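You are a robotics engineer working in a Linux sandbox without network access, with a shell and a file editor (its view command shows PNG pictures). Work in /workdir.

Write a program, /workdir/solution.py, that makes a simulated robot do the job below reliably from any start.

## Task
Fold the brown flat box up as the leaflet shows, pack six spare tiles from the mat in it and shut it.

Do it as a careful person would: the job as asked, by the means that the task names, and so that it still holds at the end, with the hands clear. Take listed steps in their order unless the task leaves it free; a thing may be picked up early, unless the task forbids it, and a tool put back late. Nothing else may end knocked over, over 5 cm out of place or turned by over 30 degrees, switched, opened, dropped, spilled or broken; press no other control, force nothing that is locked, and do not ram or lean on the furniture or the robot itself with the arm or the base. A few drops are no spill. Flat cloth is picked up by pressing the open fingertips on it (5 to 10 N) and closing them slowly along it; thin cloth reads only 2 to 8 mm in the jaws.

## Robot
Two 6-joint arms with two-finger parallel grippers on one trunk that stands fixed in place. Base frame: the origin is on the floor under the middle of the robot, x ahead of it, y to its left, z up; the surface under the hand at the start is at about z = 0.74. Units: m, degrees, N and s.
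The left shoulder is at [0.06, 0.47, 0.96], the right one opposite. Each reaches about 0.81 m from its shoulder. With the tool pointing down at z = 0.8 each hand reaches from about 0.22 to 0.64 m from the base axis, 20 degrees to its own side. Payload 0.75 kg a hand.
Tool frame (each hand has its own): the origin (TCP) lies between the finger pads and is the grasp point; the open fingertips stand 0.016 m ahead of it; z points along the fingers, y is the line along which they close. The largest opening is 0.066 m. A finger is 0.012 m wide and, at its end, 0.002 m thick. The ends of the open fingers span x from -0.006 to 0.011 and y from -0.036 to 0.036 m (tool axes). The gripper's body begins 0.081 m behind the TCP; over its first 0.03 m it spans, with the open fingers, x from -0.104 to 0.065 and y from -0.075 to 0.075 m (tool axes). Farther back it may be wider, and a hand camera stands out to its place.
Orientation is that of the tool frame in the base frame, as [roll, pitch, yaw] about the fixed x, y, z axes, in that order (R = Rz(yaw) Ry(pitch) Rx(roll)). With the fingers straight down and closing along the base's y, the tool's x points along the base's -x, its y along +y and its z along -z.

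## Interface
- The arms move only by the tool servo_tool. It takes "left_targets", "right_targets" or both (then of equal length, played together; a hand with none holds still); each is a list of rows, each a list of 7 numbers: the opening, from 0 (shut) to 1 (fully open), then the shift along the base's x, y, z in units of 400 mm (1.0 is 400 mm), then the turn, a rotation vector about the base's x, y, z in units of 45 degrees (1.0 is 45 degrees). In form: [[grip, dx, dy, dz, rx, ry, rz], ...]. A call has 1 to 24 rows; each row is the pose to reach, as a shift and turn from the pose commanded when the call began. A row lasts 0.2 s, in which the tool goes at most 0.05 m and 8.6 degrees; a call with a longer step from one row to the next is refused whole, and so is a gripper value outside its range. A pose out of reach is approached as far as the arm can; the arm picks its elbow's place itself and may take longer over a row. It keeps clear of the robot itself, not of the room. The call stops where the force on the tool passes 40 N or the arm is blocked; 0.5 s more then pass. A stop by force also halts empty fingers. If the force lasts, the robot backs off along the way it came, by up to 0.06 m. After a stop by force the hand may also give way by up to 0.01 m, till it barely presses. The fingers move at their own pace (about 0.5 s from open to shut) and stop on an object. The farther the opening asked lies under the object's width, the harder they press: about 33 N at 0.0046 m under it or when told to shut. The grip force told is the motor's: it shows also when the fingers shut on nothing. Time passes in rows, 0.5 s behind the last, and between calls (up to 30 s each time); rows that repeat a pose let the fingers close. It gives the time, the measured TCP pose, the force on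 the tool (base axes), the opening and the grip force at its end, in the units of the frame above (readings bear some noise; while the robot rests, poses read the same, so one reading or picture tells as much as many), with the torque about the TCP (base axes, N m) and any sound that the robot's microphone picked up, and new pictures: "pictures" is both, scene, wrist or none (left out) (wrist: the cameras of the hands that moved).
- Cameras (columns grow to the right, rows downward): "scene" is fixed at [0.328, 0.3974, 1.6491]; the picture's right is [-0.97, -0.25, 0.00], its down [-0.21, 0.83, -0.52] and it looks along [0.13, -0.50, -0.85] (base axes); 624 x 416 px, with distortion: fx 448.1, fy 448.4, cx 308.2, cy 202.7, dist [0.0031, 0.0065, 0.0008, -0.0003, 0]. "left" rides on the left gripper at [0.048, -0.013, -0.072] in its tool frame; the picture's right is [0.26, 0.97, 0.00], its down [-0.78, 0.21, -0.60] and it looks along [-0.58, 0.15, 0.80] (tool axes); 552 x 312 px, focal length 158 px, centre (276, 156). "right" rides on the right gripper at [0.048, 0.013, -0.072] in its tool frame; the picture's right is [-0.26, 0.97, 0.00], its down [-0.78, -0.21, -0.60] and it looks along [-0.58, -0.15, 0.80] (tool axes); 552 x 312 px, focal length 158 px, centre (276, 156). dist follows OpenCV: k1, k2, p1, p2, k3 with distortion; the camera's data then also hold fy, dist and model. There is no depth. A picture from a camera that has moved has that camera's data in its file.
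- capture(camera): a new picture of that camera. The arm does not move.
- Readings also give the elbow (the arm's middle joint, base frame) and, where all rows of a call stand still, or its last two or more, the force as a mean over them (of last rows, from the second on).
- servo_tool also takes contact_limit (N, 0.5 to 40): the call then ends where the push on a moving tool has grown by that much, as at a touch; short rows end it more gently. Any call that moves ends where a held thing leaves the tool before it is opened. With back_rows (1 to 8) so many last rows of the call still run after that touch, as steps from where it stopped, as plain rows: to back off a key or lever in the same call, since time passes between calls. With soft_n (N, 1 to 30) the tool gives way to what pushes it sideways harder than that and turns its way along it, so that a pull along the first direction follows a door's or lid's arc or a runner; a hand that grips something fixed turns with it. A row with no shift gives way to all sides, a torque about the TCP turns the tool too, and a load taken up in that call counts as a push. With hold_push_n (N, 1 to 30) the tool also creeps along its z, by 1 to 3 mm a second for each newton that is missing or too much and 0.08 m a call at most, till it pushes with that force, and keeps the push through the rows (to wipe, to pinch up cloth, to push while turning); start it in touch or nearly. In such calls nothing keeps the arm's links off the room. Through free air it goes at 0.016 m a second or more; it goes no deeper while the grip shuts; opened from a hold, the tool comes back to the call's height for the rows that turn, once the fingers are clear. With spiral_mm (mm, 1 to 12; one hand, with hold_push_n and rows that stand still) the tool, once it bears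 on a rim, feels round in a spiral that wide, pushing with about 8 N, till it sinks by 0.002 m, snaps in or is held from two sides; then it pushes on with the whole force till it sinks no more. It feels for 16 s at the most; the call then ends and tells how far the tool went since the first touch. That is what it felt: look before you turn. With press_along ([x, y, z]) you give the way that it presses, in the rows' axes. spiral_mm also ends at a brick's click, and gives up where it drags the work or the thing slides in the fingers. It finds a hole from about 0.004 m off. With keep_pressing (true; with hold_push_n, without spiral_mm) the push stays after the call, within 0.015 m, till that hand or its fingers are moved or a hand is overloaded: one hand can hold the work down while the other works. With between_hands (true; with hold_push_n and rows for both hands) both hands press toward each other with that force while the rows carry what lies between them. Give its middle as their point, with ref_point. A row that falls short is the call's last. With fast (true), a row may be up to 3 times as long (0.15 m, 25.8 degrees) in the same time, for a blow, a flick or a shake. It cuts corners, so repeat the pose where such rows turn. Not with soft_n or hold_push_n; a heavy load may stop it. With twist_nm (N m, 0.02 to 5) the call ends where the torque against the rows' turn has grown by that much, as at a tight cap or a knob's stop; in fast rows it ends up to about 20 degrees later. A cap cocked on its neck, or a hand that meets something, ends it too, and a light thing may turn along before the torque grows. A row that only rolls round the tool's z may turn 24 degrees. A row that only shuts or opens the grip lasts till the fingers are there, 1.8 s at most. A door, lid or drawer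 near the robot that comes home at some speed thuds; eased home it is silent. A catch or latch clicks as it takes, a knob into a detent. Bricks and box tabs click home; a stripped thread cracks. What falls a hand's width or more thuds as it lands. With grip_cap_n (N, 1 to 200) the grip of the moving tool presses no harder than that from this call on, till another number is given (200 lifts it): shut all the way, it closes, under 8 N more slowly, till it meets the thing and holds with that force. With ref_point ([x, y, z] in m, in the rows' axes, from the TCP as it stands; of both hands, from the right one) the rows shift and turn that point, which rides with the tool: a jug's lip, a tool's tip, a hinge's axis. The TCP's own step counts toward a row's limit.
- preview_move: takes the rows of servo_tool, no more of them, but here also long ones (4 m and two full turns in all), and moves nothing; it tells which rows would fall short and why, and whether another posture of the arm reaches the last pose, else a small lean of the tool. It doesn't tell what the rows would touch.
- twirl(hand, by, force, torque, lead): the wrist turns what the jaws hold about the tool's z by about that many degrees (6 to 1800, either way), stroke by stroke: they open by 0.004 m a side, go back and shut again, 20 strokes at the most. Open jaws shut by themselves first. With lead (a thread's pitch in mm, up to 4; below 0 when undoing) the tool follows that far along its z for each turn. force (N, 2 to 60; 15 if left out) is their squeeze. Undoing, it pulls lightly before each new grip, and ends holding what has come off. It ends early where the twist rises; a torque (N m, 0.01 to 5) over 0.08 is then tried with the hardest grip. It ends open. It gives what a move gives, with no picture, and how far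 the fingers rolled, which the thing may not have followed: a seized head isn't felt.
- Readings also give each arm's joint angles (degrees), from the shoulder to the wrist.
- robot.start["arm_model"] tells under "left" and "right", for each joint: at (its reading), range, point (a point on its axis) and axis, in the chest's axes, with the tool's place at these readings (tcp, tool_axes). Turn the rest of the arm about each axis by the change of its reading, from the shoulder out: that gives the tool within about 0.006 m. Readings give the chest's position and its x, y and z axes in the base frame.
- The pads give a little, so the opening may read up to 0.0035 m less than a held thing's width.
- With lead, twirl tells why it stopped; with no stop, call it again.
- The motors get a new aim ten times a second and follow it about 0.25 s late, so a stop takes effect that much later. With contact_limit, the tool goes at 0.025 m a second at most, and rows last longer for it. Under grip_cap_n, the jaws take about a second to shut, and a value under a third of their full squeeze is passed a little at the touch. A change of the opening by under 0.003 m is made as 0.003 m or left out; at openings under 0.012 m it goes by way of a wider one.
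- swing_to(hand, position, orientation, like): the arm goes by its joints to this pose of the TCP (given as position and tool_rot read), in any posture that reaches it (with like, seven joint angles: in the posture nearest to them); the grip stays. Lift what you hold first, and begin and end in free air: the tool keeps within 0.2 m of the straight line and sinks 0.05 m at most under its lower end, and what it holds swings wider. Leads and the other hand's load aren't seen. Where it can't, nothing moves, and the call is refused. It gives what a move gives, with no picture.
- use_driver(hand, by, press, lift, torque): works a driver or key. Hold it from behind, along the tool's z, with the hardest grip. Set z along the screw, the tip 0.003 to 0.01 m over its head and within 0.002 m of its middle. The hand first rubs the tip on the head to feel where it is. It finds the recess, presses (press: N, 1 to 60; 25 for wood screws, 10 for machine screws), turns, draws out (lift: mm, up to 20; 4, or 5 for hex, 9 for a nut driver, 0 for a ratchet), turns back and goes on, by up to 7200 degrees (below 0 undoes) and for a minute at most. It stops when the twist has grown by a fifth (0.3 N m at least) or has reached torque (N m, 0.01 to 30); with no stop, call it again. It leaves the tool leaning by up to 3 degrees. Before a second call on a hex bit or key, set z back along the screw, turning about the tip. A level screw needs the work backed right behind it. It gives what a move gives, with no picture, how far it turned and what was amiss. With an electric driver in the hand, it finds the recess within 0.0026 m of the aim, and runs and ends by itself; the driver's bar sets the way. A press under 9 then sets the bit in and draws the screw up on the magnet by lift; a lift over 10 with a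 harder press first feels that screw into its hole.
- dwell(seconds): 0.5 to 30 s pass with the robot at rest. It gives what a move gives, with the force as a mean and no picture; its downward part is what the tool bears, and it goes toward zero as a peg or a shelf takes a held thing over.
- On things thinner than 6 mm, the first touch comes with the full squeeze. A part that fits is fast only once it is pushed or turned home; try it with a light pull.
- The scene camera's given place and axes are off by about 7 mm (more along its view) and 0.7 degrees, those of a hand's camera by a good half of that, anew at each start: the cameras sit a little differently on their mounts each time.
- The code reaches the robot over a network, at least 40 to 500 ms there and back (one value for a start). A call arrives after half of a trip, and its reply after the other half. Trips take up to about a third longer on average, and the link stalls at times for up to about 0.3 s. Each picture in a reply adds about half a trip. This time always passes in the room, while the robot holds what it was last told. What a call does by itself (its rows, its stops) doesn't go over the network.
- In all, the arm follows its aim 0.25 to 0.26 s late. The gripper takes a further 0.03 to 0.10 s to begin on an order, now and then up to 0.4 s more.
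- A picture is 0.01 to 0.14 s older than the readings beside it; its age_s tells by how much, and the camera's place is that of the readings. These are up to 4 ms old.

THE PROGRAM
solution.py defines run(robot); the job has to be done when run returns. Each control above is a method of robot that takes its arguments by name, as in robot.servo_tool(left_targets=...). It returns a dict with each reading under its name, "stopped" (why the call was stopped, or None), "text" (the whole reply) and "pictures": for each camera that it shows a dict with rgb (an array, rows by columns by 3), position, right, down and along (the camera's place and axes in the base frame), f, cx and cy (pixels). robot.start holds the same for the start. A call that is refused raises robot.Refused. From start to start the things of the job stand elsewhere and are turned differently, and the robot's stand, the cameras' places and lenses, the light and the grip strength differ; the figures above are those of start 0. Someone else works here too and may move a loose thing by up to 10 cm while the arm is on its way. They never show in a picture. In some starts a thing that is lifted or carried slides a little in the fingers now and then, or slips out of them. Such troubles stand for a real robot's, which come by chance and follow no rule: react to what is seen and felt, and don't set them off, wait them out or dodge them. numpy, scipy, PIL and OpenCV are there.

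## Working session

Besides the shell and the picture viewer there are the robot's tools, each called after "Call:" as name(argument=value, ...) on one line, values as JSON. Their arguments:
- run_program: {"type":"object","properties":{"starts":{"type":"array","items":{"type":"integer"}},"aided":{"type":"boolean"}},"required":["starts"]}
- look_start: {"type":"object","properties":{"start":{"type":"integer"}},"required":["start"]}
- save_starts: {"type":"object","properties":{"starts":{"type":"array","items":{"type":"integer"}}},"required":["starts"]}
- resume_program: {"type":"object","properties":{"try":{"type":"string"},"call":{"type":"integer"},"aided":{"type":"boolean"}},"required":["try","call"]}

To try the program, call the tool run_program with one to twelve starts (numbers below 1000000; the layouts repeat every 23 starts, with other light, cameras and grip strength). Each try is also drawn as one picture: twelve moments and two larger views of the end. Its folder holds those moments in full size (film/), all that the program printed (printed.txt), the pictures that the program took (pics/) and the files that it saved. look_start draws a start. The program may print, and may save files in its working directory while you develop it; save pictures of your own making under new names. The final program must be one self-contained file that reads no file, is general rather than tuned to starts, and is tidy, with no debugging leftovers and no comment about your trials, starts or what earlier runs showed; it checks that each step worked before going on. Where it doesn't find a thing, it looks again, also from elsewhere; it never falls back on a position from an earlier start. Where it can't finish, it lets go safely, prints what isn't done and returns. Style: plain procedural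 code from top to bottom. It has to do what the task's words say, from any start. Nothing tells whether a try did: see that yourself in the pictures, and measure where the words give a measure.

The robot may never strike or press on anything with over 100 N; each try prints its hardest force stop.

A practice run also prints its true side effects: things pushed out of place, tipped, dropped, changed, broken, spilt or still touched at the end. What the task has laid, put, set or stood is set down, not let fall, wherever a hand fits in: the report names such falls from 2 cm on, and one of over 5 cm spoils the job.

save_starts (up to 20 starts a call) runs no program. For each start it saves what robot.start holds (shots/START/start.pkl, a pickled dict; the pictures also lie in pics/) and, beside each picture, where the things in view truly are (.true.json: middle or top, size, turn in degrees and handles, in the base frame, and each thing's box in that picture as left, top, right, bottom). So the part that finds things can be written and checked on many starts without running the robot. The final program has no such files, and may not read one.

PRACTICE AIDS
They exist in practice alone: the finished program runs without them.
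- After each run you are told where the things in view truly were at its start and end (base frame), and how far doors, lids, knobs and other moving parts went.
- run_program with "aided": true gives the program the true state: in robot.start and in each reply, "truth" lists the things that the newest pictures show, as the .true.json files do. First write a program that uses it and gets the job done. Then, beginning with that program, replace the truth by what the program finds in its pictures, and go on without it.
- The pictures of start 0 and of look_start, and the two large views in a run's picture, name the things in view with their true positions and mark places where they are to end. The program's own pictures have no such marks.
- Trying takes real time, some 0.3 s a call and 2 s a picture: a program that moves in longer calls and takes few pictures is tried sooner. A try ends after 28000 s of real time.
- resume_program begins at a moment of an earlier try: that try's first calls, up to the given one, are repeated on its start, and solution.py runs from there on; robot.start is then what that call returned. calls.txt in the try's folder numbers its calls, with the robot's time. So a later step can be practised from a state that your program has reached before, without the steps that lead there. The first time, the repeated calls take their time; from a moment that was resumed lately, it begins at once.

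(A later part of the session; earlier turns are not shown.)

```bash
cd /workdir; sed -n 330,600p src/c_job.py
```

```text
    return [hinge @ across(-20, 0, axis, stance[0], 40, skew=stance[1] * (axis - 95) / 37) for axis in (90, STEEP)]


def lever_stance(rig, name):
    return easiest(rig, 'right', [(flip, skew) for skew in (0, 20, -20) for flip in CAMERA_SIDE], lambda s: lever_path(hinge_frame(rig, name), s))


def crease_flap(rig, hinges, length, wanted, slack, clamp=14):
    """With one fingertip inside a hinge and the other at the flap's edge, levers the flap up, stroke by stroke,
    till the jaws can shut on it and fold it so far over that it comes to rest at the wanted angle."""
    name, stance, aim = hinges[0], lever_stance(rig, hinges[0]), wanted
    pose = lambda inset, z, axis=90: hinge_frame(rig, name) @ across(-inset, z, axis, stance[0], FULL_GAP)
    angles = range(0, wanted + 26, 11)
    travel(rig, 'right', pose(12, 70), FULL_GAP)
    inspect(rig, 'right')
    angle = bend_of(rig, hinges) and measure(rig, 'right', hinges, angles)
    for _ in range(8):
        if angle > wanted - slack:
            return
        reach = aim / 0.585 + 11.6 * len(hinges)
        last_inset = max(24, (length * np.sin(np.radians(reach - STEEP)) + 3) / np.sin(np.radians(STEEP)))
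        inset = min(last_inset, FULL_GAP - 5 - length * np.cos(np.radians(angle)))
        axis = level_axis(inset + length) if angle < 8 else 89
        go(rig, 'right', pose(inset, 55, axis), FULL_GAP)
        place(rig, 'right', pose(inset, 20, axis))
        inspect(rig, 'right', 1, 0.5)
        place(rig, 'right', pose(inset, 7, axis))
        tool = SimpleNamespace(hinge=hinge_frame(rig, name), stance=stance, inset=inset)
        believe(rig, name, max(angle_of(rig, name), 10), UNKNOWN)
        try:
            take_edge(rig, tool, axis, inset + length * np.cos(np.radians(angle)))
            if angle < 14:
                axis = break_crease(rig, tool, axis, clamp)
            leave_edge(rig, tool, fold_over(rig, tool, axis, float(jaw_gap(inset, length, STEEP, reach)) - 3 if reach < STEEP else 0))
        except Unfinished:
            print('   STOPPED', rig.robot.n)  #dev
            go(rig, 'right', moved(true_pose(rig, 'right'), [0, 0, 8]), min(FULL_GAP, rig.arms['right'].gap + 12), rest=2)
            go(rig, 'right', pose(inset, 12), FULL_GAP, pace=(6, 4))
        go(rig, 'right', pose(inset, 55))
        angle = measure(rig, 'right', hinges, angles)
        if angle < 8:
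            clamp += 2
        if inset == last_inset and angle > min(60, wanted - 14):
            aim += 0.6 * (wanted - angle)
    raise Unfinished('the %s would not take a crease' % name)


def at_ear(name, roll, z, flip):
    sx, sy = (1 if name[-1] == 'R' else -1), (1 if name[0] == 'b' else -1)
    return frame([sx * 101.5, sy * 70.7, z], turn([0, 0, sx * sy * roll])) @ tool_pose([0, sy * 39, 0], [0, 0, -1], [flip, 0, 0])


def crease_ear(rig, name):
    """Pinches an ear from above near its end and rolls it in so far that it comes to rest square to its side."""
    pose, top = lambda roll, z, flip: box_pose(rig) @ at_ear(name, roll, z, flip), 163
    look_again = lambda: measure(rig, 'right', [name], range(0, 90, 14), **{PANELS[name][0]: 2})
    if unsure(rig, name):
        travel(rig, 'right', pose(45, 75, 1), FULL_GAP)
        look_again()
    for _ in range(3):
        if angle_of(rig, name) > 78:
            return
        flip = easiest(rig, 'right', CAMERA_SIDE, lambda f: [pose(roll, 25, f) for roll in np.linspace(0, top, 5)])
        start = max(0, angle_of(rig, name))
        travel(rig, 'right', pose(start, 70, flip), 50)
        inspect(rig, 'right')
        place(rig, 'right', pose(start, 25, flip))
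        believe(rig, name, 84, UNKNOWN)
        glide(rig, {'right': [(pose(start, 25, flip), gap) for gap in (30, 15, 0)]}, rest=2, grip_cap_n=25)
        note(rig, 'right', 'pinched')  #dev
        glide(rig, {'right': [(pose(roll, 25, flip), 0) for roll in np.linspace(start, top, 12)[1:]]}, pace=(10, 7), rest=1)
        note(rig, 'right', 'rolled')  #dev
        glide(rig, {'right': [(pose(roll, 25, flip), gap) for roll, gap in ((145, 0), (125, 0), (105, 0), (88, 0), (88, 25), (88, 50))]}, pace=(10, 7), rest=1)
        go(rig, 'right', pose(88, 75, flip))
        look_again()
    raise Unfinished('an ear would not take a crease')


def crease_ears(rig, side, x):
    """The left hand holds the blank down while the right creases the two ears of a side."""
    park(rig, 'right')
    hold_down(rig, 'left', (x, -148), -38)
    for name in ('bear' + side, 'fear' + side):
        crease_ear(rig, name)
    let_go(rig, 'left')
    park(rig, 'left')


# ---------------------------------------------------------------- the front wall
def polar(radius, angle, centre=(0, 0)):
    return centre[0] + radius * np.cos(np.radians(angle)), centre[1] + radius * np.sin(np.radians(angle))


# Strokes of the left hand: keys of (x, z, axis, opening) for the lower fingertip in the hinge's frame.
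REACH_UNDER = [(101, 7, 56, 66), (82, 8, 56, 66), (62, 13, 55, 66), (56, 18, 54, 50)]
LIFT = [(*polar(20, axis, polar(43, front)), axis, 0) for front, axis in ((0, 54), (16, 57), (32, 61), (48, 65), (62, 68))]
ROLL = [(100, 18, 56, 35), (74, 12, 55, 35), (54, 23, 54, 35), (37, 29, 54, 35), (23, 30, 54, 40), (13, 28, 54, 40), (8, 22, 54, 40), (6, 19, 54, 40)]
HOLDING_SPOT = (20, -10)
UNROLLED = dict(front=(45, UNKNOWN), rim=(58, 8), inner=(10, 8), fearL=(82, 2), fearR=(82, 2), sideL=(80, 3), sideR=(80, 3))
LAID_OVER = [dict(front=(front, 4), rim=(88, 3), inner=(98 - front, 3)) for front in (64, 74, 84)]
ROLLED = dict(front=(89, 1), rim=(80, 4), inner=(100, 4), fearL=(90, 0.01), fearR=(90, 0.01), sideL=(89, 0.01), sideR=(89, 0.01))


def front_stroke(rig, keys, y):
    hinge = hinge_frame(rig, 'front')
    pose = lambda key, skew: hinge @ across(*key[:3], -1, -key[3], y=y, skew=skew)
    skew = easiest(rig, 'left', (0, 12, -12), lambda skew: [pose(key, skew) for key in (ROLL[0], ROLL[-1], LIFT[0], LIFT[-1])])
    return [(pose(key, skew), key[3]) for key in keys]


def pinching(rig, hand):
    return 1.2 < rig.arms[hand].gap < 6


def lift_front(rig):
    """While the right hand holds the base, the left pinches the raised inner wall and lifts the front wall by it."""
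    stroke = lambda *keys: front_stroke(rig, keys, 0)
    hold_down(rig, 'right', HOLDING_SPOT, 31)
    travel(rig, 'left', *stroke((95, 55, 58, 66))[0])
    inspect(rig, 'left')
    place(rig, 'left', *stroke(REACH_UNDER[0])[0])
    extra = lead(rig, 'left', stroke(*REACH_UNDER[1:]))
    glide(rig, {'left': [(moved(T, extra), gap) for T, gap in stroke((*LIFT[0][:3], 25), LIFT[0])]}, rest=4, grip_cap_n=15)
    look2(rig, ['right']); note(rig, 'left', 'pinched')  #dev
    if rig.arms['left'].gap > 1.2:
        believe(rig, 'front', 30, UNKNOWN)
        lead(rig, 'left', stroke(*LIFT[1:]), extra)
        look2(rig, ['right']); note(rig, 'left', 'lifted')  #dev
    lifted = pinching(rig, 'left')
    glide(rig, {'left': stroke(*[(*LIFT[2][:3], gap) for gap in (0, 20, 40, 40)], (85, 95, 61, 40))[0 if lifted else 2:]}, pace=(10, 4))
    park(rig, 'left')
    let_go(rig, 'right')
    look2(rig, ['right']); note(rig, 'left', 'let go')  #dev
    return lifted


def raise_front(rig):
    for count in range(4):
        move_box(rig, FRONT_WORK)
        if not unsure(rig, 'front'):
            crease_flap(rig, HOOK, 47.8, 38 + 8 * count, 16)
            move_box(rig, FRONT_WORK)
        if lift_front(rig):
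            return
    raise Unfinished('the front wall would not rise')


def curl_hook(rig):
    """Pinches the inner wall and the rim down to their root, and curls them inward."""
    flip, skew = lever_stance(rig, 'front')
    pose = lambda front, axis, gap, out=0: (hinge_frame(rig, 'front') @ across(*polar(out, axis, polar(40, front)), axis, flip, skew=skew * max(0, axis - 95) / 37), gap)
    for axis in (75, 85, 70):
        travel(rig, 'right', *pose(23, axis, FULL_GAP, 72))
        inspect(rig, 'right')
        place(rig, 'right', *pose(23, axis, 56))
        glide(rig, {'right': [pose(23, axis, gap) for gap in (40, 25, 10, 0)]}, rest=4, grip_cap_n=28)
        look2(rig, ['right']); note(rig, 'right', 'deep')  #dev
        held = rig.arms['right'].gap > 1.2
        if held:
            glide(rig, {'right': [pose(*key, 0) for key in np.linspace((23, axis), (27, STEEP), 5)[1:]]}, pace=(6, 4), push={'right': ([0, 0, -7], TIP)}, rest=2)
            look2(rig, ['right']); note(rig, 'right', 'curled')  #dev
            held, axis = pinching(rig, 'right'), 110
            glide(rig, {'right': [pose(35, 122, 0), pose(40, axis, 0)]}, pace=(10, 4))
        glide(rig, {'right': [pose(40, axis, gap, out) for gap, out in ((20, 0), (40, 0), (40, 62))]}, pace=(10, 4))
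        look2(rig, ['right']); note(rig, 'right', 'released')  #dev
        if held:
            return believe(rig, 'rim', 58, 8)
    raise Unfinished('the rim would not take a crease')


def assume(rig, shape):
    for name, belief in shape.items():
        believe(rig, name, *belief)


def roll_hook(rig, short):
    """While the right hand holds the base, the left pushes the front wall up, lays the inner wall on the ears and keeps it there.
    A first stroke softens the crease, so that the second does not drag the ears inward."""
    stroke = lambda *keys: front_stroke(rig, [(max(x, ROLL[-1][0] + short), *rest) for x, *rest in keys], -50)
    hold_down(rig, 'right', HOLDING_SPOT, 31)
    travel(rig, 'left', *stroke((115, 55, 58, 66))[0])
    inspect(rig, 'left')
    place(rig, 'left', *stroke(ROLL[0])[0])
    lead(rig, 'left', stroke(*ROLL[1:-1]))
    glide(rig, {'left': stroke(*ROLL[-2:1:-1])}, pace=(8, 4))
    extra = lead(rig, 'left', stroke(*ROLL[3:]))
    glide(rig, {'left': [(moved(T, extra), gap) for T, gap in stroke(*[(*ROLL[-1][:3], gap) for gap in (30, 20)])]}, rest=3, grip_cap_n=10)
    look2(rig, ['right', 'left']); note(rig, 'left', 'gripping')  #dev
    assume(rig, dict(LAID_OVER[-1], sideL=(91, 0.01), sideR=(91, 0.01), fearL=(100, UNKNOWN), fearR=(100, UNKNOWN)))
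    let_go(rig, 'right')


def squeeze_wall(rig, shapes=({},)):
    """The right hand comes down astride the front wall and squeezes the inner wall to it. Returns whether that lies close."""
    arm = rig.arms['right']
    pose = lambda y, z, gap, lean=0: (box_pose(rig) @ tool_pose([55, y, z], turn([lean, 8, 0]) @ [0, 0, -1], [0, 1, 0], TIP - [0, gap / 2, 0]), gap)
    travel(rig, 'right', *pose(-95, 75, FULL_GAP))
    inspect(rig, 'right', 4, 2, shapes)
    outer, down = max(-46, apply(panel_frames(fold_angles(rig))['inner'], [0, -165, 0])[1]) - 60, {'right': ([0, 0, -2], TIP)}
    place(rig, 'right', *pose(outer, 56, 55))
    for y, z, gap in ((outer, 35, 55), (outer / 2 - 42, 26, 47), (-84, 16, 37), (-83, 4, 35)):
        go(rig, 'right', *pose(y, z, gap), pace=(6, 4), push=down, grip_cap_n=200)
        look2(rig, ['right']); note(rig, 'right', 'down')  #dev
        astride = fingertip(rig, 'right')[2] < TABLE + z + 10
        if not astride or arm.force[2] > 20:
            break
    astride = astride and z < 10
    if astride:
        glide(rig, {'right': [pose(-78, 4, gap) for gap in (28, 22, 16, 8, 0)]}, push=down, rest=3)
    look2(rig, ['right']); note(rig, 'right', 'squeezed')  #dev
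    go(rig, 'left', aimed_pose(rig, 'left'), 50, rest=2)
    go(rig, 'left', aimed_pose(rig, 'left') @ frame([0, 0, -70]))
    for _ in range(6):
        if astride and arm.gap > 9.5:
            glide(rig, {'right': [pose(-78, 4, 0, lean) for lean in (-8, -8, -8, 12, 12, 12, 0)]}, push=down, rest=2)
            look2(rig, ['right']); note(rig, 'right', 'rocked')  #dev
    close = astride and 5 < arm.gap <= 11
    let_go(rig, 'right', min(FULL_GAP, arm.gap + 24))
    park(rig, 'left')
    return close


def fold_front(rig):
    for short in (1, 4, 7, 2, 10):
        assume(rig, UNROLLED)
        move_box(rig, ROLL_WORK)
        roll_hook(rig, short)
        rolled = squeeze_wall(rig, LAID_OVER)
        assume(rig, ROLLED if rolled else UNROLLED)
        doubt(rig, 'box', [8, 8, 0, 0, 0, 3])
        if rolled:
            return
    raise Unfinished('the inner wall would not roll over')


def seat_tabs(rig):
    """Presses on the rim till the inner wall's tabs click into their slots."""
    pose = lambda z, flip: box_pose(rig) @ tool_pose([0, -69.5, z], [0, 0, -1], [flip, 0, 0])
    flip = easiest(rig, 'right', CAMERA_SIDE, lambda f: [pose(50, f)])
    for force in (16, 20, 24):
        travel(rig, 'right', pose(85, flip), FULL_GAP)
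        inspect(rig, 'right', 5, 3)
        note(rig, 'right', 'above rim')  #dev
        place(rig, 'right', pose(54, flip))
        go(rig, 'right', pose(46, flip), push={'right': ([0, 0, -force], TIP)}, rest=3)
        note(rig, 'right', 'pressed')  #dev
        go(rig, 'right', pose(85, flip))
        note(rig, 'right', 'let go')  #dev
        if rig.clicks >= 2:
            return assume(rig, dict(front=(89.5, 0.01), rim=(87, 0.01), inner=(93, 0.01)))
        squeeze_wall(rig)
    raise Unfinished('the tabs would not click into their slots')
```

```bash
cd /workdir; cat src/d_tiles.py src/e_lid.py
```

```text
# ---------------------------------------------------------------- tiles
TILE = (45.0, 18.0)
MAT_TOP = 8.0
# Places in the box: x, y, and whether the fingers close along the box's x there.
SLOTS = [(54, 40, 1), (-54, 40, 1), (0, 42, 0), (58, -18, 0), (0, -18, 0), (-58, -18, 0)]
LOOKOUTS = [('left', 370, 260), ('left', 500, 190), ('left', 400, 40), ('right', 400, -120), ('right', 520, -260), ('right', 310, -280), ('left', 290, 180)]


def square_kernel(yaw, step):
    axis = np.arange(-int(40 / step), int(40 / step) + 1) * step
    X, Y = np.meshgrid(axis, axis, indexing='ij')
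    c, s = np.cos(np.radians(yaw)), np.sin(np.radians(yaw))
    out = np.maximum(np.abs(c * X + s * Y), np.abs(c * Y - s * X)) - TILE[0] / 2
    inside, ring = np.clip(-out / 2, 0, 1) * (0.3 + np.exp(out / 5)), np.clip(out / 2, 0, 1) * np.clip((6 - out) / 2, 0, 1)
    return (inside / inside.sum() - 0.6 * ring / ring.sum()).astype(np.float32)


def find_tiles(rig, camera, picture, middle, reach, step=1.5):
    """The tiles in a square of the table, as (x, y, yaw, height of what they lie on)."""
    image, found = redness(picture), []
    xs, ys = (c + np.arange(-reach - 40, reach + 40, step) for c in middle[:2])
    yaws = np.arange(0, 90, 5.0)
    for level in (MAT_TOP, THICK / 2):
        top, foot = (from_above(rig, camera, picture, image, xs, ys, level + z) for z in (TILE[1], 0))
        red = [np.where(v[..., 1] > 0.5, np.clip((v[..., 0] - 0.08) / 0.2, 0, 1), 0.4) for v in (top, foot)]
        solid = np.minimum(*red).astype(np.float32)
        green = cv2.blur((foot[..., 0] * foot[..., 1] < -0.13).astype(np.float32), (int(80 / step),) * 2)
        scores = np.array([cv2.filter2D(solid, -1, square_kernel(yaw, step)) for yaw in yaws])
        best = cv2.GaussianBlur(scores.max(0), (0, 0), 0.7)
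        while best.max() > 0.5:
            i, j = np.unravel_index(best.argmax(), best.shape)
            best[np.hypot(*np.meshgrid(xs - xs[i], ys - ys[j], indexing='ij')) < 41] = 0
            yaw = np.degrees(np.angle(np.exp(20 * scores[:, i, j] + 4j * np.radians(yaws)).sum())) / 4
            if (green[i, j] > 0.12) == (level == MAT_TOP) and all(np.hypot(xs[i] - t[0], ys[j] - t[1]) > 30 for t in found):
                found.append(np.array([xs[i], ys[j], yaw, level]))
    return found


def tile_frame(tile, quarter=0):
    return frame([tile[0], tile[1], TABLE + tile[3]], turn([0, 0, tile[2] + 90 * quarter]))


def slot_place(rig, slot):
    return np.array([*apply(box_pose(rig), [*slot[:2], 0])[:2], rig.state[SLOT['box'][5]], THICK])


def in_slot(rig, tile, slot):
    return np.hypot(*(tile - slot_place(rig, slot))[:2]) < 12


def nearest_tile(rig, hand, spot, reach):
    """Looks with the hand's camera for the loose tile nearest to a spot."""
    rig.tiles = [t for t in find_tiles(rig, hand, look(rig, hand), spot, reach, 1 if reach < 150 else 2) if t[0] < LEAFLET_X]
    loose = [t for t in rig.tiles if all(np.hypot(*(t - slot_place(rig, slot))[:2]) > 25 for slot in rig.packed)]
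    return min(loose, key=lambda t: np.hypot(*(t[:2] - spot[:2])), default=None)


def search_tile(rig, near):
    for hand, x, y in LOOKOUTS:
        if (hand, x, y) != LOOKOUTS[0]:
            park(rig, HANDS[hand == 'left'])
        travel(rig, hand, frame([x, y, 1000], DOWN), FULL_GAP)
        tile = nearest_tile(rig, hand, near, 440)
        if tile is not None:
            return tile
    raise Unfinished('only %d tiles are in the box, and no other is in sight' % len(rig.packed))


def ferry_spot(rig):
    """A bare spot of the table in front of the box that both hands reach."""
    travel(rig, 'left', frame([370, 20, 1000], DOWN), FULL_GAP)
    picture, xs, ys = look(rig, 'left'), np.arange(240, 480, 4.0), np.arange(-200, 100, 4.0)
    top = from_above(rig, 'left', picture, redness(picture), xs, ys, 0)
    room = 4 * np.minimum(cv2.distanceTransform((np.abs(top[..., 0] * top[..., 1]) < 0.15).astype(np.uint8), cv2.DIST_L2, 5), 99)
    X, Y = np.meshgrid(xs, ys, indexing='ij')
    ahead = -74 - apply(np.linalg.inv(box_pose(rig)), np.dstack([X, Y, X]))[..., 1]
    best = np.argmax(np.minimum(np.minimum(room, ahead - 15), 55) - 0.1 * np.hypot(X - 360, Y + 40))
    return np.array([X.flat[best], Y.flat[best], rig.state[SLOT['box'][5]], 0])


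def finger_room(rig, tile, quarter):
    """How far from other tiles and from the box's walls the fingers stay beside a tile, up to what is plenty."""
    tips = apply(tile_frame(tile, quarter), [(x, y, 0) for x in (-7, 7) for y in (-26, 26)])
    rooms = [np.abs(apply(np.linalg.inv(tile_frame(other)), tips)[:, :2]).max(1).min() - TILE[0] / 2
             for other in rig.tiles if np.hypot(*(other - tile)[:2]) > 30]
    walls = np.abs((np.abs(apply(np.linalg.inv(box_pose(rig)), tips)[:, :2]) - (101, 71)).max(1)).min() - 12
    return min(14, walls, *rooms)


def carry_tile(rig, hand, tile, goal, quarters):
    """Takes a tile and sets it down at goal(), turned by one of these quarter turns. False if the tile was not found or was lost."""
    arm = rig.arms[hand]
    hold = lambda spot, quarter, pitch, z: moved(tile_frame(spot, quarter) @ tool_pose([0, 0, 6], turn([0, pitch, 0]) @ [0, 0, -1], [0, 1, 0]), [0, 0, z])
    path = lambda a, b, pitch: [hold(tile, a, pitch, 60), hold(goal(), b, pitch, 60)]
    for _ in range(4):
        rooms = [finger_room(rig, tile, a) for a in range(4)]
        for pitch in (0, 14, -14, 28, -28):
            a, b = easiest(rig, hand, [(a, b) for a in range(4) for b in quarters if rooms[a] > max(rooms) - 4], lambda ab: path(*ab, pitch))
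            if strain(arm, path(a, b, pitch)) < 0.6:
                break
        travel(rig, hand, hold(tile, a, pitch, 60), FULL_GAP)
        seen = nearest_tile(rig, hand, tile, 130)
        if seen is None:
            return False
        seen[2] = tile[2] + (seen[2] - tile[2] + 45) % 90 - 45
        tile, off = seen, np.hypot(*(seen - tile)[:2])
        if off < 25 and finger_room(rig, tile, a) > finger_room(rig, tile, a + 1) - 6:
            break
    place(rig, hand, hold(tile, a, pitch, 25), np.clip(52 + finger_room(rig, tile, a), 54, FULL_GAP))
    go(rig, hand, hold(tile, a, pitch, 0), pace=(8, 4))
    go(rig, hand, aimed_pose(rig, hand), 0, rest=4, grip_cap_n=25)
    note(rig, hand, 'gripped')  #dev
    height = 58 if hand == 'right' else 40
    held = abs(arm.gap - TILE[0]) < 5
    if held:
        rig.carrying = True
        glide(rig, {hand: [(hold(tile, a, pitch, height - tile[3]), 0), (hold(goal(), b, pitch, height - goal()[3]), 0)]}, pace=(15, 6))
        place(rig, hand, hold(goal(), b, pitch, 24))
        rig.carrying = False
        go(rig, hand, hold(goal(), b, pitch, -2), pace=(7, 4), rest=1)
        note(rig, hand, 'lowered')  #dev
    go(rig, hand, aimed_pose(rig, hand), TILE[0] + 7, rest=3)
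    go(rig, hand, moved(aimed_pose(rig, hand), [0, 0, 70]), pace=(10, 4))
    return held


def count_tiles(rig):
    """Looks into the box from above and notes which of its places hold a tile."""
    x, y = box_pose(rig)[:2, 3]
    travel(rig, 'right', frame([x - 30, y - 10, 930], DOWN), FULL_GAP)
    inspect(rig, 'right')
    tiles = find_tiles(rig, 'right', look(rig, 'right'), (x, y), 110, 1)
    rig.packed = [slot for slot in SLOTS if any(in_slot(rig, tile, slot) for tile in tiles)]
    print('counted', len(rig.packed), [apply(np.linalg.inv(box_pose(rig)), [*t[:2], 0])[:2].round() for t in tiles])  #dev
    return len(rig.packed)


def pack_tiles(rig):
    """The left hand brings each tile from the mat to where the right hand reaches it; the right hand lays it in the box."""
    move_box(rig, (390, -215, 214))
    park(rig, 'right')
    ferry = ferry_spot(rig)
    print('ferry', ferry)  #dev
    for _ in range(16):
        if len(rig.packed) == len(SLOTS) and count_tiles(rig) == len(SLOTS):
            return
        slot = next(slot for slot in SLOTS if slot not in rig.packed)
        tile = search_tile(rig, ferry)
        if np.hypot(*(tile[:2] - rig.arms['right'].points[1][:2])) > 570:
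            if true_pose(rig, 'right')[1, 3] > -300:
                park(rig, 'right')
            if not carry_tile(rig, 'left', tile, lambda: ferry, (1, 3)):
                continue
            tile = ferry
        park(rig, 'left')
        if carry_tile(rig, 'right', tile, lambda: slot_place(rig, slot), (slot[2], slot[2] + 2)):
            inspect(rig, 'right')
            laid = nearest_tile(rig, 'right', slot_place(rig, slot), 40)
            tilenote(rig, laid, slot)  #dev
            if laid is not None and in_slot(rig, laid, slot):
                rig.packed.append(slot)
    raise Unfinished('only %d tiles are in the box' % len(rig.packed))


# ---------------------------------------------------------------- the lid
def at_back(xz, axis, flip=1):
    """The right hand behind the box, its fingertips at x, z from the back wall's hinge; in the box's frame."""
    return frame([0, 74, THICK / 2], turn([0, 0, 90])) @ across(*xz, axis, flip)


def at_tuck(back):
    return at_back(polar(21, 65 + back, polar(181.3, back)), 65 + 0.85 * back)


def lid_frame(rise):
    """Origin on the lid's hinge, y toward the back, z out of the lid, which stands so many degrees open."""
    return frame([0, 74, 43.3 + THICK / 2], turn([-rise, 0, 0]))


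def paddle(x, yz, axis, flip):
    """The open right hand behind the box, its left fingertip at x and at y, z from the back wall's hinge."""
    return tool_pose([x, 74 + yz[0], THICK / 2 + yz[1]], [0, *polar(-1, axis)], [flip, 0, 0], TIP - [0, flip * FULL_GAP / 2, 0])


def astride(rise, x, flip, tilt=22):
    """The open right hand with one fingertip on the lid and the other, at x, beside the right wing."""
    closing, back = turn([0, tilt, 0]) @ [1, 0, 0], turn([0, tilt, 0]) @ [0, *polar(1, 62 + rise)]
    return lid_frame(rise) @ tool_pose([x, -100, 3.4 + FULL_GAP * closing[2]], -back, flip * closing, TIP + [0, flip * FULL_GAP / 2, 0])


def at_wing(rise, angle):
    """The left hand's shut fingertips on the left wing as it stands at this angle."""
    out, deep = polar(22, angle - 6)
    back = np.array([-0.47, -0.7, 0.53])
    return tool_pose(apply(lid_frame(rise), [-96.9 - out, -98, -deep]), -back, np.cross(back, [0, 0, 1]))


def at_flap(y, z, gap):
    """The left hand in front of the box, its upper fingertip at y, z."""
    return frame(axes=turn([0, 0, -90])) @ across(-y, z, 61, -1, gap), gap


def on_lid(rise, inset, lift=0):
    """The left hand with its upper fingertip on the lid, this far from the flap, and the lower one before the flap."""
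    return at_flap(*apply(lid_frame(rise), [0, inset - 138, THICK / 2 + lift])[1:], 31)


AJAR = 54
SIDE_GRIP = tool_pose([-101.5, -25, 26], turn([40, 0, 0]) @ [0, 0, -1], [1, 0, 0])


def hold_side(rig):
    travel(rig, 'left', moved(box_pose(rig) @ SIDE_GRIP, [0, 0, 55]), 50)
    inspect(rig, 'left')
    place(rig, 'left', box_pose(rig) @ SIDE_GRIP)
    glide(rig, {'left': [(box_pose(rig) @ SIDE_GRIP, gap) for gap in (35, 20, 0)]}, rest=2, grip_cap_n=30)
    go(rig, 'left', true_pose(rig, 'left'), push={'left': ([0, 0, -9], TIP)}, rest=1)
    note(rig, 'left', 'held')  #dev
    if not pinching(rig, 'left'):
        raise Unfinished('the left hand missed the side')


def raise_back(rig):
    """The right hand lifts the lid by its flap till the back wall has its crease."""
    B = lambda: box_pose(rig)
    travel(rig, 'right', moved(B() @ at_tuck(0), [0, 0, 60]), FULL_GAP)
    inspect(rig, 'right')
    place(rig, 'right', B() @ at_tuck(0) @ frame([0, 0, -25]), 30)
    place(rig, 'right', B() @ at_tuck(0))
    glide(rig, {'right': [(B() @ at_tuck(0), gap) for gap in (20, 10, 0)]}, rest=2, grip_cap_n=12)
    note(rig, 'right', 'pinch')  #dev
    glide(rig, {'right': [(B() @ at_tuck(back), 0) for back in range(10, 80, 11)]}, pace=(10, 4))
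    look2(rig, ['left', 'right']); note(rig, 'right', 'lifted')  #dev
    glide(rig, {'right': [(B() @ at_tuck(back), gap) for back, gap in ((63, 0), (50, 0), (37, 0), (37, 20), (37, 40))]}, pace=(10, 4), rest=2)
    go(rig, 'right', B() @ at_tuck(37) @ frame([0, 0, -40]))
    inspect(rig, 'right', 3, 1, [{'back': (back, 5)} for back in (0, 20, 37)], lid=4, tuck=6)
    note(rig, 'right', 'rest')  #dev
    if angle_of(rig, 'back') < 24:
        raise Unfinished('the back wall would not rise')


def lean_lid(rig, flip):
    """The right hand gets under the lid and pushes it over till the wings hang just above the sides."""
    B, back = box_pose(rig), angle_of(rig, 'back')
    spots = [(polar(r, a), axis) for r, a, axis in ((250, back, 75), (218, back - 10, 55), (172, back - 6, 55), (165, 55, 55), (158, 70, 55), (155, 88, 55))]
    spots += [(polar(105, 177 - rise, (0, 43.3)), 62) for rise in (76, 65)]
    travel(rig, 'right', B @ paddle(70, *spots[0], flip), FULL_GAP)
    glide(rig, {'right': [(B @ paddle(70, *spot, flip), FULL_GAP) for spot in spots[1:]] + [(B @ astride(AJAR, 134, flip), FULL_GAP)]}, pace=(9, 4))
    assume(rig, dict(back=(89, 2), lid=(89 - AJAR, 3)))
    inspect(rig, 'right', 2, 1, tuck=4, wingR=5)
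    look2(rig, ['left', 'right']); note(rig, 'right', 'leaned')  #dev


def tuck_wings(rig, flip):
    """Both hands press the wings in and lead them down between the sides. Each goes by where its own camera saw the box."""
    seen, extra = {'right': box_pose(rig)}, {hand: np.zeros(3) for hand in HANDS}
    go(rig, 'left', true_pose(rig, 'left'), 30, rest=3)
    go(rig, 'left', aimed_pose(rig, 'left') @ frame([0, 0, -60]))
    inspect(rig, 'left', 5, 2)
    travel(rig, 'left', box_pose(rig) @ at_wing(AJAR + 2, 20), 0)
    inspect(rig, 'left', 2, 1, wingL=4)
    look2(rig, ['left', 'right']); note(rig, 'right', 'left off')  #dev
    seen['left'] = box_pose(rig)
    goals = lambda rise, angle, x: {'left': (seen['left'] @ at_wing(rise + 2, angle), 0), 'right': (seen['right'] @ astride(rise, x, flip), FULL_GAP)}
    for key in ((AJAR, 55, 116), (AJAR, 75, 104), (AJAR, 92, 94), (47, 92, 94), (40, 92, 94)):
        insist(rig, goals(*key), extra, 3, 4)
        look2(rig, ['left', 'right']); note(rig, 'left', 'wings %d %d' % key[:2])  #dev
    low = goals(33, 92, 94)
    glide(rig, {hand: [(moved(T, extra[hand]), gap)] for hand, (T, gap) in low.items()}, pace=(4, 4))
    look2(rig, ['left', 'right']); note(rig, 'left', 'e33 %.1f' % (fingertip(rig, 'right')[2] - apply(low['right'][0], TIP)[2]))  #dev
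    if fingertip(rig, 'right')[2] > apply(low['right'][0], TIP)[2] + 6.5:
        raise Unfinished('a wing of the lid rests on its side')
    glide(rig, {'left': [(seen['left'] @ moved(at_wing(35, 30), [-15, -10, 0]), 0)], 'right': [(seen['right'] @ astride(27, 104, flip, 18), FULL_GAP)]}, pace=(6, 4))
    go(rig, 'right', seen['right'] @ astride(19, 106, flip, 18), pace=(4, 4))
    assume(rig, dict(back=(90, 0.5), lid=(69, 3), wingL=(87, 0.01), wingR=(87, 0.01)))
    look2(rig, ['left', 'right']); note(rig, 'left', 'e19')  #dev


def tuck_flap(rig, flip):
    """The left hand takes over the lid, the right backs the box up; the left pushes the flap in and presses the lid home."""
    pose = lambda key: (box_pose(rig) @ key[0], key[1])
    travel(rig, 'left', *pose(on_lid(20, -25, 40)))
    inspect(rig, 'left', 5, 2, tuck=4)
    B = box_pose(rig)
    place(rig, 'left', *pose(on_lid(20, 6, 16)))
    glide(rig, {'left': [pose(on_lid(20, inset)) for inset in (8, 14)]}, pace=(4, 4))
    look2(rig, ['left', 'right']); note(rig, 'left', 'left on')  #dev
    behind = lambda y, z: B @ paddle(-33, (y, z), 62, flip)
    glide(rig, {'right': [(T, FULL_GAP) for T in (B @ astride(19, 112, flip, 18), moved(B @ astride(19, 112, flip, 18), [0, 0, 25]), behind(40, 90), behind(28, 30))]})
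    place(rig, 'right', behind(14, 30))
    go(rig, 'right', behind(4, 30), pace=(4, 4))
    look2(rig, ['left', 'right']); note(rig, 'right', 'backstop')  #dev
    extra = {'left': np.zeros(3)}
    for rise, inset in ((20, 23), (15, 25), (10.5, 25)):
        insist(rig, {'left': pose(on_lid(rise, inset))}, extra, 2)
        look2(rig, ['left', 'right']); note(rig, 'left', 'e%d' % rise)  #dev
    glide(rig, {'left': [pose(at_flap(*key)) for key in ((-51, 69, 31), (-51, 62, 46))]}, pace=(4, 4))
    look2(rig, ['left', 'right']); note(rig, 'left', 'shifted')  #dev
    go(rig, 'left', *pose(at_flap(-51, 46, 46)), pace=(4, 4), push={'left': ([0, 0, -6], TIP)}, rest=2)
    look2(rig, ['left', 'right']); note(rig, 'left', 'pressed')  #dev
    go(rig, 'left', *pose(at_flap(-53, 62, 46)), pace=(3, 4))
    go(rig, 'left', *pose(at_flap(-75, 120, 46)))
    look2(rig, ['left', 'right']); note(rig, 'left', 'released')  #dev
    glide(rig, {'right': [(behind(30, 32), FULL_GAP), (behind(50, 100), FULL_GAP)]})
    look2(rig, ['left', 'right']); note(rig, 'left', 'clear')  #dev


def press_lid(rig):
    """Presses on the lid just behind its flap."""
    pose = lambda z, flip: box_pose(rig) @ tool_pose([0, -50, z], [0, 0, -1], [flip, 0, 0])
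    flip = easiest(rig, 'right', CAMERA_SIDE, lambda f: [pose(50, f)])
    travel(rig, 'right', pose(100, flip), FULL_GAP)
    go(rig, 'right', pose(46, flip), pace=(4, 4), push={'right': ([0, 0, -7], TIP)}, rest=3)
    go(rig, 'right', pose(100, flip), pace=(6, 4))


# The shapes in which the back wall and the lid may come to rest.
LID_RESTS = ([dict(back=(back, 4), lid=(lid, 4), tuck=(70, 6), wingL=(60, 6), wingR=(60, 6)) for back, lid in ((0, 0), (20, 0), (38, 0), (47, 20), (47, 42), (65, 50))]
             + [dict(back=(90, 1), lid=(lid, 4), tuck=(70, 5), wingL=(88, 0.01), wingR=(88, 0.01)) for lid in (62, 76)]
             + [dict(back=(90, 0.5), lid=(89, 3), tuck=(88, 0.01), wingL=(88, 0.01), wingR=(88, 0.01))])


def lid_is_down(rig):
    x, y = box_pose(rig)[:2, 3]
    travel(rig, 'right', frame([max(x - 135, 225), y, 885], DOWN), FULL_GAP)
    inspect(rig, 'right', 6, 3, rig.shapes, 0.56)
    print([(round(m,1),round(s[SLOT['back']]),round(s[SLOT['lid']]),f and round(f[1],2)) for m,s,f in DEBUG]); note(rig, 'right', 'lid seen %.0f %.0f' % (angle_of(rig, 'back'), angle_of(rig, 'lid')))  #dev
    return angle_of(rig, 'back') > 84 and angle_of(rig, 'lid') > 80


def shut_lid(rig):
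    park(rig, 'left')
    for _ in range(4):
        if rig.shapes == LID_RESTS and lid_is_down(rig):
            press_lid(rig)
            if lid_is_down(rig):
                return
        move_box(rig, (352, -168, 222))
        hold_side(rig)
        rig.shapes = LID_RESTS
        if angle_of(rig, 'back') < 24:
            raise_back(rig)
        lean_lid(rig, -1)
        tuck_wings(rig, -1)
        tuck_flap(rig, -1)
        park(rig, 'left')
    raise Unfinished('the lid would not stay shut')
```

```bash
cd /workdir; cat src/f_run.py src/dev.py; cat fits.py; cat t1.py; cat brief.sh
```

```text
# ---------------------------------------------------------------- the job
def get_ready(rig):
    """Learns how the hand cameras sit and finds the blank."""
    for hand, arm in rig.arms.items():
        for x in (370, 440, 300):
            if arm.view is None:
                travel(rig, hand, frame([x, 260 if hand == 'left' else -300, 960], DOWN), FULL_GAP)
                picture = look(rig, hand)
                if see_fingers(rig, hand, picture):
                    arm.view = {key: picture[key] for key in ('f', 'cx', 'cy')}, cv2.erode(clear_of_robot(picture).astype(np.uint8), np.ones((7, 7)), borderValue=0)
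        if arm.view is None:
            raise Unfinished('the %s camera does not show its fingers' % hand)
        park(rig, hand)
    find_box(rig, 300, 180)


def first_side(rig):
    if not angle_of(rig, 'sideR'):
        drag_box(rig, turning_spot(rig))
    crease_flap(rig, ['sideR'], 43.5, 82, 5)


def crease_at(rig, spot, *flap):
    move_box(rig, spot)
    crease_flap(rig, *flap)


def ears_of(rig, side, x):
    move_box(rig, WORK)
    crease_ears(rig, side, x)


LID_WORK = (368, -195, 216)
STEPS = [('finding the blank', get_ready),
         ('raising the right side', first_side),
         ('raising the left side', crease_at, WORK, ['sideL'], 43.5, 82, 5),
         ('folding the right ears in', ears_of, 'R', -75),
         ('folding the left ears in', ears_of, 'L', 45),
         ('raising the front wall', raise_front),
         ('creasing the rim', curl_hook),
         ('rolling the front wall over', fold_front),
         ('seating the tabs', seat_tabs),
         ('raising the right wing', crease_at, LID_WORK, ['wingR'], 33.1, 58, 6),
         ('raising the left wing', crease_at, LID_WORK, ['wingL'], 33.1, 58, 6),
         ('raising the tuck flap', crease_at, LID_WORK, ['tuck'], 34.2, 68, 5, 18),
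         ('packing the tiles', pack_tiles),
         ('shutting the lid', shut_lid)]


def stand_clear(rig):
    """Lets go, setting down a tile that is still in the jaws, and parks the hands, the higher one first."""
    for hand, arm in sorted(rig.arms.items(), key=lambda item: -item[1].read[2, 3]):
        if rig.carrying and arm.grip == 0 and abs(arm.gap - TILE[0]) < 5:
            go(rig, hand, moved(true_pose(rig, hand), [0, 0, TABLE + 8 - fingertip(rig, hand)[2]]), pace=(6, 4))
        go(rig, hand, true_pose(rig, hand), min(FULL_GAP, arm.gap + 14), rest=3)
    rig.carrying = False
    for hand, arm in sorted(rig.arms.items(), key=lambda item: -item[1].read[2, 3]):
        park(rig, hand)


def attempt(rig, step, *arguments, tries=5):
    """Does a step; after a mishap, takes the hands away, looks for the box anew and begins it again. Returns what was amiss."""
    for count in range(tries):
        try:
            if count:
                stand_clear(rig)
            if count and step not in (get_ready, stand_clear):
                find_box(rig, 150, 60)
            return step(rig, *arguments)
        except (Unfinished, rig.robot.Refused) as mishap:
            amiss = str(mishap)
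            print('MISHAP', rig.robot.n, amiss)  #dev
    return amiss


def run(robot):
    rig = set_up(robot)
    for index, (_, step, *arguments) in enumerate(STEPS):
        amiss = attempt(rig, step, *arguments)
        if amiss:
            print('Not done: %s (%s).' % (', '.join(name for name, *_ in STEPS[index:]), amiss))
            break
    attempt(rig, stand_clear)


# ---- dev
import pickle
np.set_printoptions(precision=1,suppress=True,linewidth=170)
LOG=[]; RESUME=None
import builtins; say=builtins.print; OUT=[]
def print(*a):
    if not OUT: OUT.append(open('log.txt','w') if LOG or RUNNING else __import__('sys').stdout)
    say(*a,file=OUT[0],flush=True)
    if str(a[0]).startswith(('FAILED','UNFIN')): say(*a)
RUNNING=[]
SHORT={'right side':'sideR','left side':'sideL','right front ear':'fearR','left front ear':'fearL','right back ear':'bearR','left back ear':'bearL','front wall':'front','wall top':'rim','inner wall':'inner','back wall':'back','lid':'lid','lid flap':'tuck','right lid wing':'wingR','left lid wing':'wingL'}
def truth(rig):
    T={t['name'].replace('brown flat box','').strip():t for t in rig.reply.get('truth',[])}
    return T.get(''),{SHORT.get(k,k):t['now'] for k,t in T.items() if 'now' in t}
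def cheat(rig,s=2):
    b,a=truth(rig)
    believe(rig,'box',[b['centre'][0]*1000,b['centre'][1]*1000,740,0,0,b['yaw']],[s,s,.2,.03,.03,s/3])
def tipof(rig,h,s=0):
    return apply(np.linalg.inv(box_pose(rig))@true_pose(rig,h),TIP+[0,s*rig.arms[h].gap/2,0])
def show(rig,h,tag=''):
    b,a=truth(rig); r=rig.reply
    print(rig.robot.n,tag,'F',rig.arms[h].force@box_pose(rig)[:3,:3],'gap %.1f/%.0f'%(rig.arms[h].gap,r[h+'_grasp_force']),'tips',tipof(rig,h,1),tipof(rig,h,-1),
          ' '.join('%s=%.0f'%(k,v) for k,v in a.items() if abs(v)>.6),
          ('box',(np.array(b['centre'])*1000-rig.state[:3]).round().tolist(),round((b['yaw']-rig.state[5]+180)%360-180),b['tilt']) if b else '')
class Spy:
    def __init__(s,robot): s.r=robot; s.start=robot.start; s.n=0; s.Refused=robot.Refused; s.rig=None
    def __getattr__(s,name):
        def f(**k):
            r=getattr(s.r,name)(**k); s.n+=1
            ex=[l for l in r['text'].split('\n') if not l.startswith(('left_','right_','chest','t:','left joints','right joints','stops so'))]
            if ex and name!='capture': print('  call',s.n,' | '.join(ex)[:260])
            g=s.rig
            LOG.append(dict(n=s.n,name=name,k=k,r=r,state=g.state.copy(),cov=g.cov.astype(np.float32) if r.get('pictures') else None,arms={h:dict(command=a.command,aim=a.aim,lag=a.lag,trail=a.trail.copy(),grip=a.grip) for h,a in g.arms.items()}))
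            return r
        return f
DEBUG=[]; FIX=False; _best_of=best_of
def best_of(rig,guesses,pictures,least=.5):
    del DEBUG[:]; before=rig.state.copy(),rig.cov.copy(); ok=_best_of(rig,guesses,pictures,least)
    if rig.robot is None or not LOG: return ok
    e=LOG[-1]; rig.reply={**rig.reply,'truth':e['r'].get('truth',[])}; b,a=truth(rig); top=max(DEBUG,key=lambda d:d[0])
    e.update(after=rig.state.copy(),fit=top[2],truth=(b,a),guesses=guesses); bad=[]
    if not ok: print('   NOFIT',rig.robot.n,top[2])
    for k,v in a.items():
        if k in HOOK and (not all(h in a for h in HOOK) or abs(a['rim']+a['inner']-bend_of(rig,HOOK))<10): continue
        if k in SLOT and abs(v-rig.state[SLOT[k]])>8 and rig.cov[SLOT[k],SLOT[k]]>.05 and not unsure(rig,k) and ok:
            print('   FIX',rig.robot.n,k,round(v),round(rig.state[SLOT[k]]))
            if FIX: believe(rig,k,v,3)
    if ok and b and 'box' not in guesses[0] and (np.linalg.norm(np.array(b['centre'][:2])*1000-rig.state[:2])>22 or abs((b['yaw']-rig.state[5]+180)%360-180)>6):
        print('   FIX box',rig.robot.n,np.array(b['centre'][:2])*1000-rig.state[:2],(b['yaw']-rig.state[5]+180)%360-180,top[2])
    return ok
def steps(rig,a=0,b=99):
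    for i,(name,step,*args) in list(enumerate(STEPS))[a:b]:
        mark(rig,'STEP %d %s t%.0f'%(i,name,rig.reply['t'])); amiss=attempt(rig,step,*args,tries=TRIES)
        if amiss: print('FAILED',name,amiss); break
    mark(rig,'t%.0f'%rig.reply['t']); attempt(rig,stand_clear)
TRIES=3
def run(robot):
    spy=Spy(robot); RUNNING.append(1)
    if RESUME:
        import glob
        rig=pickle.load(open(glob.glob('/workdir/runs/%s*/mark%d.pkl'%RESUME)[0],'rb')); rig.robot=spy; spy.n=RESUME[1]; rig.__dict__.setdefault('shapes',[{}])
    else: rig=set_up(spy)
    spy.rig=rig
    try: experiment(rig)
    except Unfinished as e: print('UNFINISHED',e)
    finally:
        for e in LOG:
            for p in e['r'].get('pictures',{}).values(): p.pop('prepared',None)
        mark(rig,'end'); pickle.dump((robot.start,LOG,rig.state,rig.cov),open('log.pkl','wb'))
def lean(azim,tilt,roll=0): return turn([0,0,azim])@turn([0,-tilt,0])@DOWN@turn([0,0,roll])
def pose(point,z,y,at=TIP):
    z=unit(z); y=unit(np.asarray(y,float)-z*(z@y)); R=np.c_[np.cross(y,z),y,z]
    return frame(np.asarray(point,float)-R@at,R)
def hinge(rig,name):
    """frame: origin on the hinge's middle, x out along the flap when flat, z up, in the world"""
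    parent,at,axis,_=PANELS[name]; out=np.array([-axis[1],axis[0],0.])
    return box_pose(rig)@panel_frames(fold_angles(rig))[parent]@frame([*at,0],np.c_[out,np.cross([0,0,1],out),[0,0,1]])
def hp(x,z,axis,flip,gap=0,y=0):
    """hand in hinge frame; axis = angle of the hand's back from the flat flap's direction; tip at gap/2 toward the inside"""
    a=np.radians(axis); return pose([x,y,z],[-np.cos(a),0,-np.sin(a)],flip*np.array([-np.sin(a),0,np.cos(a)]),TIP+[0,flip*gap/2,0])
def mark(rig,tag=''):
    r=rig.robot; rig.robot=None; pickle.dump(rig,open('mark%d.pkl'%r.n,'wb')); rig.robot=r; tag is None or print('MARK',r.n,tag)
def note(rig,h,tag=''):
    if tag not in ('lean','shut','deep','curled','tipped','pinched','rolled','gripped','lowered'): mark(rig,None)
    b,a=truth(rig); r=rig.reply; e=fold_angles(rig)
    print(rig.robot.n,'t%.0f'%r['t'],tag,'F',(rig.arms[h].force@box_pose(rig)[:3,:3]).round().astype(int),'gap %.1f/%.0f'%(rig.arms[h].gap,r[h+'_grasp_force']),'tip',tipof(rig,h).round().astype(int),
          ' '.join('%s=%.0f(%.0f)'%(k,v,e[k]) for k,v in a.items() if k in e and (abs(v)>1.5 or abs(e[k])>3) and (abs(v-SEEN.get(k,(0,0))[0])>2 or abs(e[k]-SEEN.get(k,(0,0))[1])>2)),
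          'box%s%+d t%s'%((np.array(b['centre'][:2])*1000-rig.state[:2]).round().astype(int),round((b['yaw']-rig.state[5]+180)%360-180),b['tilt']) if b else '')
    SEEN.update({k:(v,e[k]) for k,v in a.items() if k in e})
SEEN={}
def begin(rig):
    cheat(rig)
    for k in HANDS: see_fingers(rig,k,rig.robot.start['pictures'][k])
    park(rig,'left')
def tilenote(rig,laid,slot):
    B=np.linalg.inv(box_pose(rig)); T=[apply(B,np.array(t['centre'])*1000).round().astype(int).tolist() for t in LOG[-1]['r'].get('truth',[]) if 'tile' in t['name']]
    print(rig.robot.n,'slot',slot,'seen',None if laid is None else apply(B,[*laid[:2],0])[:2].round(),'true',[t for t in T if abs(t[0])<110 and abs(t[1])<80]); mark(rig,None)
def look2(rig,cams=('scene',)):
    T={}
    for cam in cams:
        look(rig,cam); T.update({t['name']:t for t in LOG[-1]['r'].get('truth',[])})
    rig.reply={**rig.reply,'truth':list(T.values())}
import sys,glob,pickle,types
from dbg import *
def openrun(r):
    run=r if '/' in str(r) else sorted(glob.glob('runs/%s*'%r if '_' in str(r) else 'runs/%03d_*'%int(r)))[-1] if r!='l' else sorted(glob.glob('runs/*'))[-1]
    if '/' in str(r): run=r
    st,L,s,c=pickle.load(open(run+'/log.pkl','rb'))
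    if 'arm_model' not in st or 'pictures' not in st or len(st['pictures'])<3:
        rig=pickle.load(open(sorted(glob.glob(run+'/mark*.pkl'))[0],'rb'))
    else: rig=set_up(types.SimpleNamespace(start=st))
    r=st
    for e in L:
        if 'left_position' in e['r']: r=e['r']
        e['prev']=r
    return rig,L
def restore(rig,e,after=False):
    take_reply(rig,e['prev']); rig.state=e['after' if after and 'after' in e else 'state'].copy()
    if e['cov'] is not None: rig.cov=e['cov'].astype(float)
if __name__=='__main__':
    rig,L=openrun(sys.argv[1]); want=[int(a) for a in sys.argv[2:]]; o=[]
    caps=[e for e in L if e['r'].get('pictures')]
    if not want: print([(e['n'],list(e['r']['pictures'])[0][0],e.get('fit') and '%d/%.2f'%e['fit']) for e in caps])
    for e in caps:
        if e['n'] in want:
            restore(rig,e,True)
            for cam,p in e['r']['pictures'].items():
                sc=1.5 if len(want)<=4 else 1
                im=draw(p,np.linalg.inv(camera_pose(rig,cam))@box_pose(rig),fold_angles(rig),sc)
                im=cv2.resize(im,(int(552*sc),int(312*sc)),interpolation=cv2.INTER_AREA); cv2.putText(im,'%d %s'%(e['n'],e.get('fit') and '%d/%.2f'%e['fit']),(3,18),0,.6,(0,0,255),2); o.append(im)
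    if o: grid(o,2 if len(want)<=4 else 3)
from fits import *
import solution
o=[]
SP=[{}]+[{'wingL':(a,6) if l else (87,.01),'wingR':(a,6) if r else (87,.01)} for l,r in((1,0),(0,1),(1,1)) for a in (0,25)]
for run,ns in (('087_start28',(1015,1022)),('087_start53',(1011,1020)),('088_start47',(900,911)),('087_start28',(1058,1090)),('087_start53',(1052,1090)),('088_start47',(941,960))):
    rig,L=openrun(run); rig.robot=None
    for e in L:
        if ns[0]<=e['n']<=ns[1] and e.get('fit'):
            (cam,p),=e['r']['pictures'].items()
            restore(rig,e); final=cam=='right'
            base=LID_RESTS[-1] if final else {}
            t=best_of(rig,[{**base,**g} for g in SP],{cam:p})
            print(run,e['n'],cam,[(round(m),f and round(f[1],2),round(s[SLOT['wingL']]),round(s[SLOT['wingR']]),round(s[SLOT['lid']])) for m,s,f in solution.DEBUG])
            im=draw(p,np.linalg.inv(camera_pose(rig,cam))@box_pose(rig),fold_angles(rig),1); o.append(im)
grid(o[:12],3)
#!/bin/sh
# brief.sh RUNGLOB : the short story of each run
for d in runs/$1*; do echo "== $d"; grep -E "MARK|MISHAP|FAILED|UNFIN|NOFIT|FIX|measured |lid seen|click| slot " $d/log.txt | sed -E 's/ F \[[^]]*\] gap [^ ]* tip \[[^]]*\]//; s/MARK ([0-9]*) STEP ([0-9]*) .* (t[0-9]*)$/\n#\2 @\1 \3/; s/ box\[.*//; s/ true \[.*//; s/a move was cut short: //; s/ \(the readings.*//; s/^ *//' | cut -c1-${2:-70} | tr '\n' '|' | sed 's/||/\n/g'; echo; done
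```

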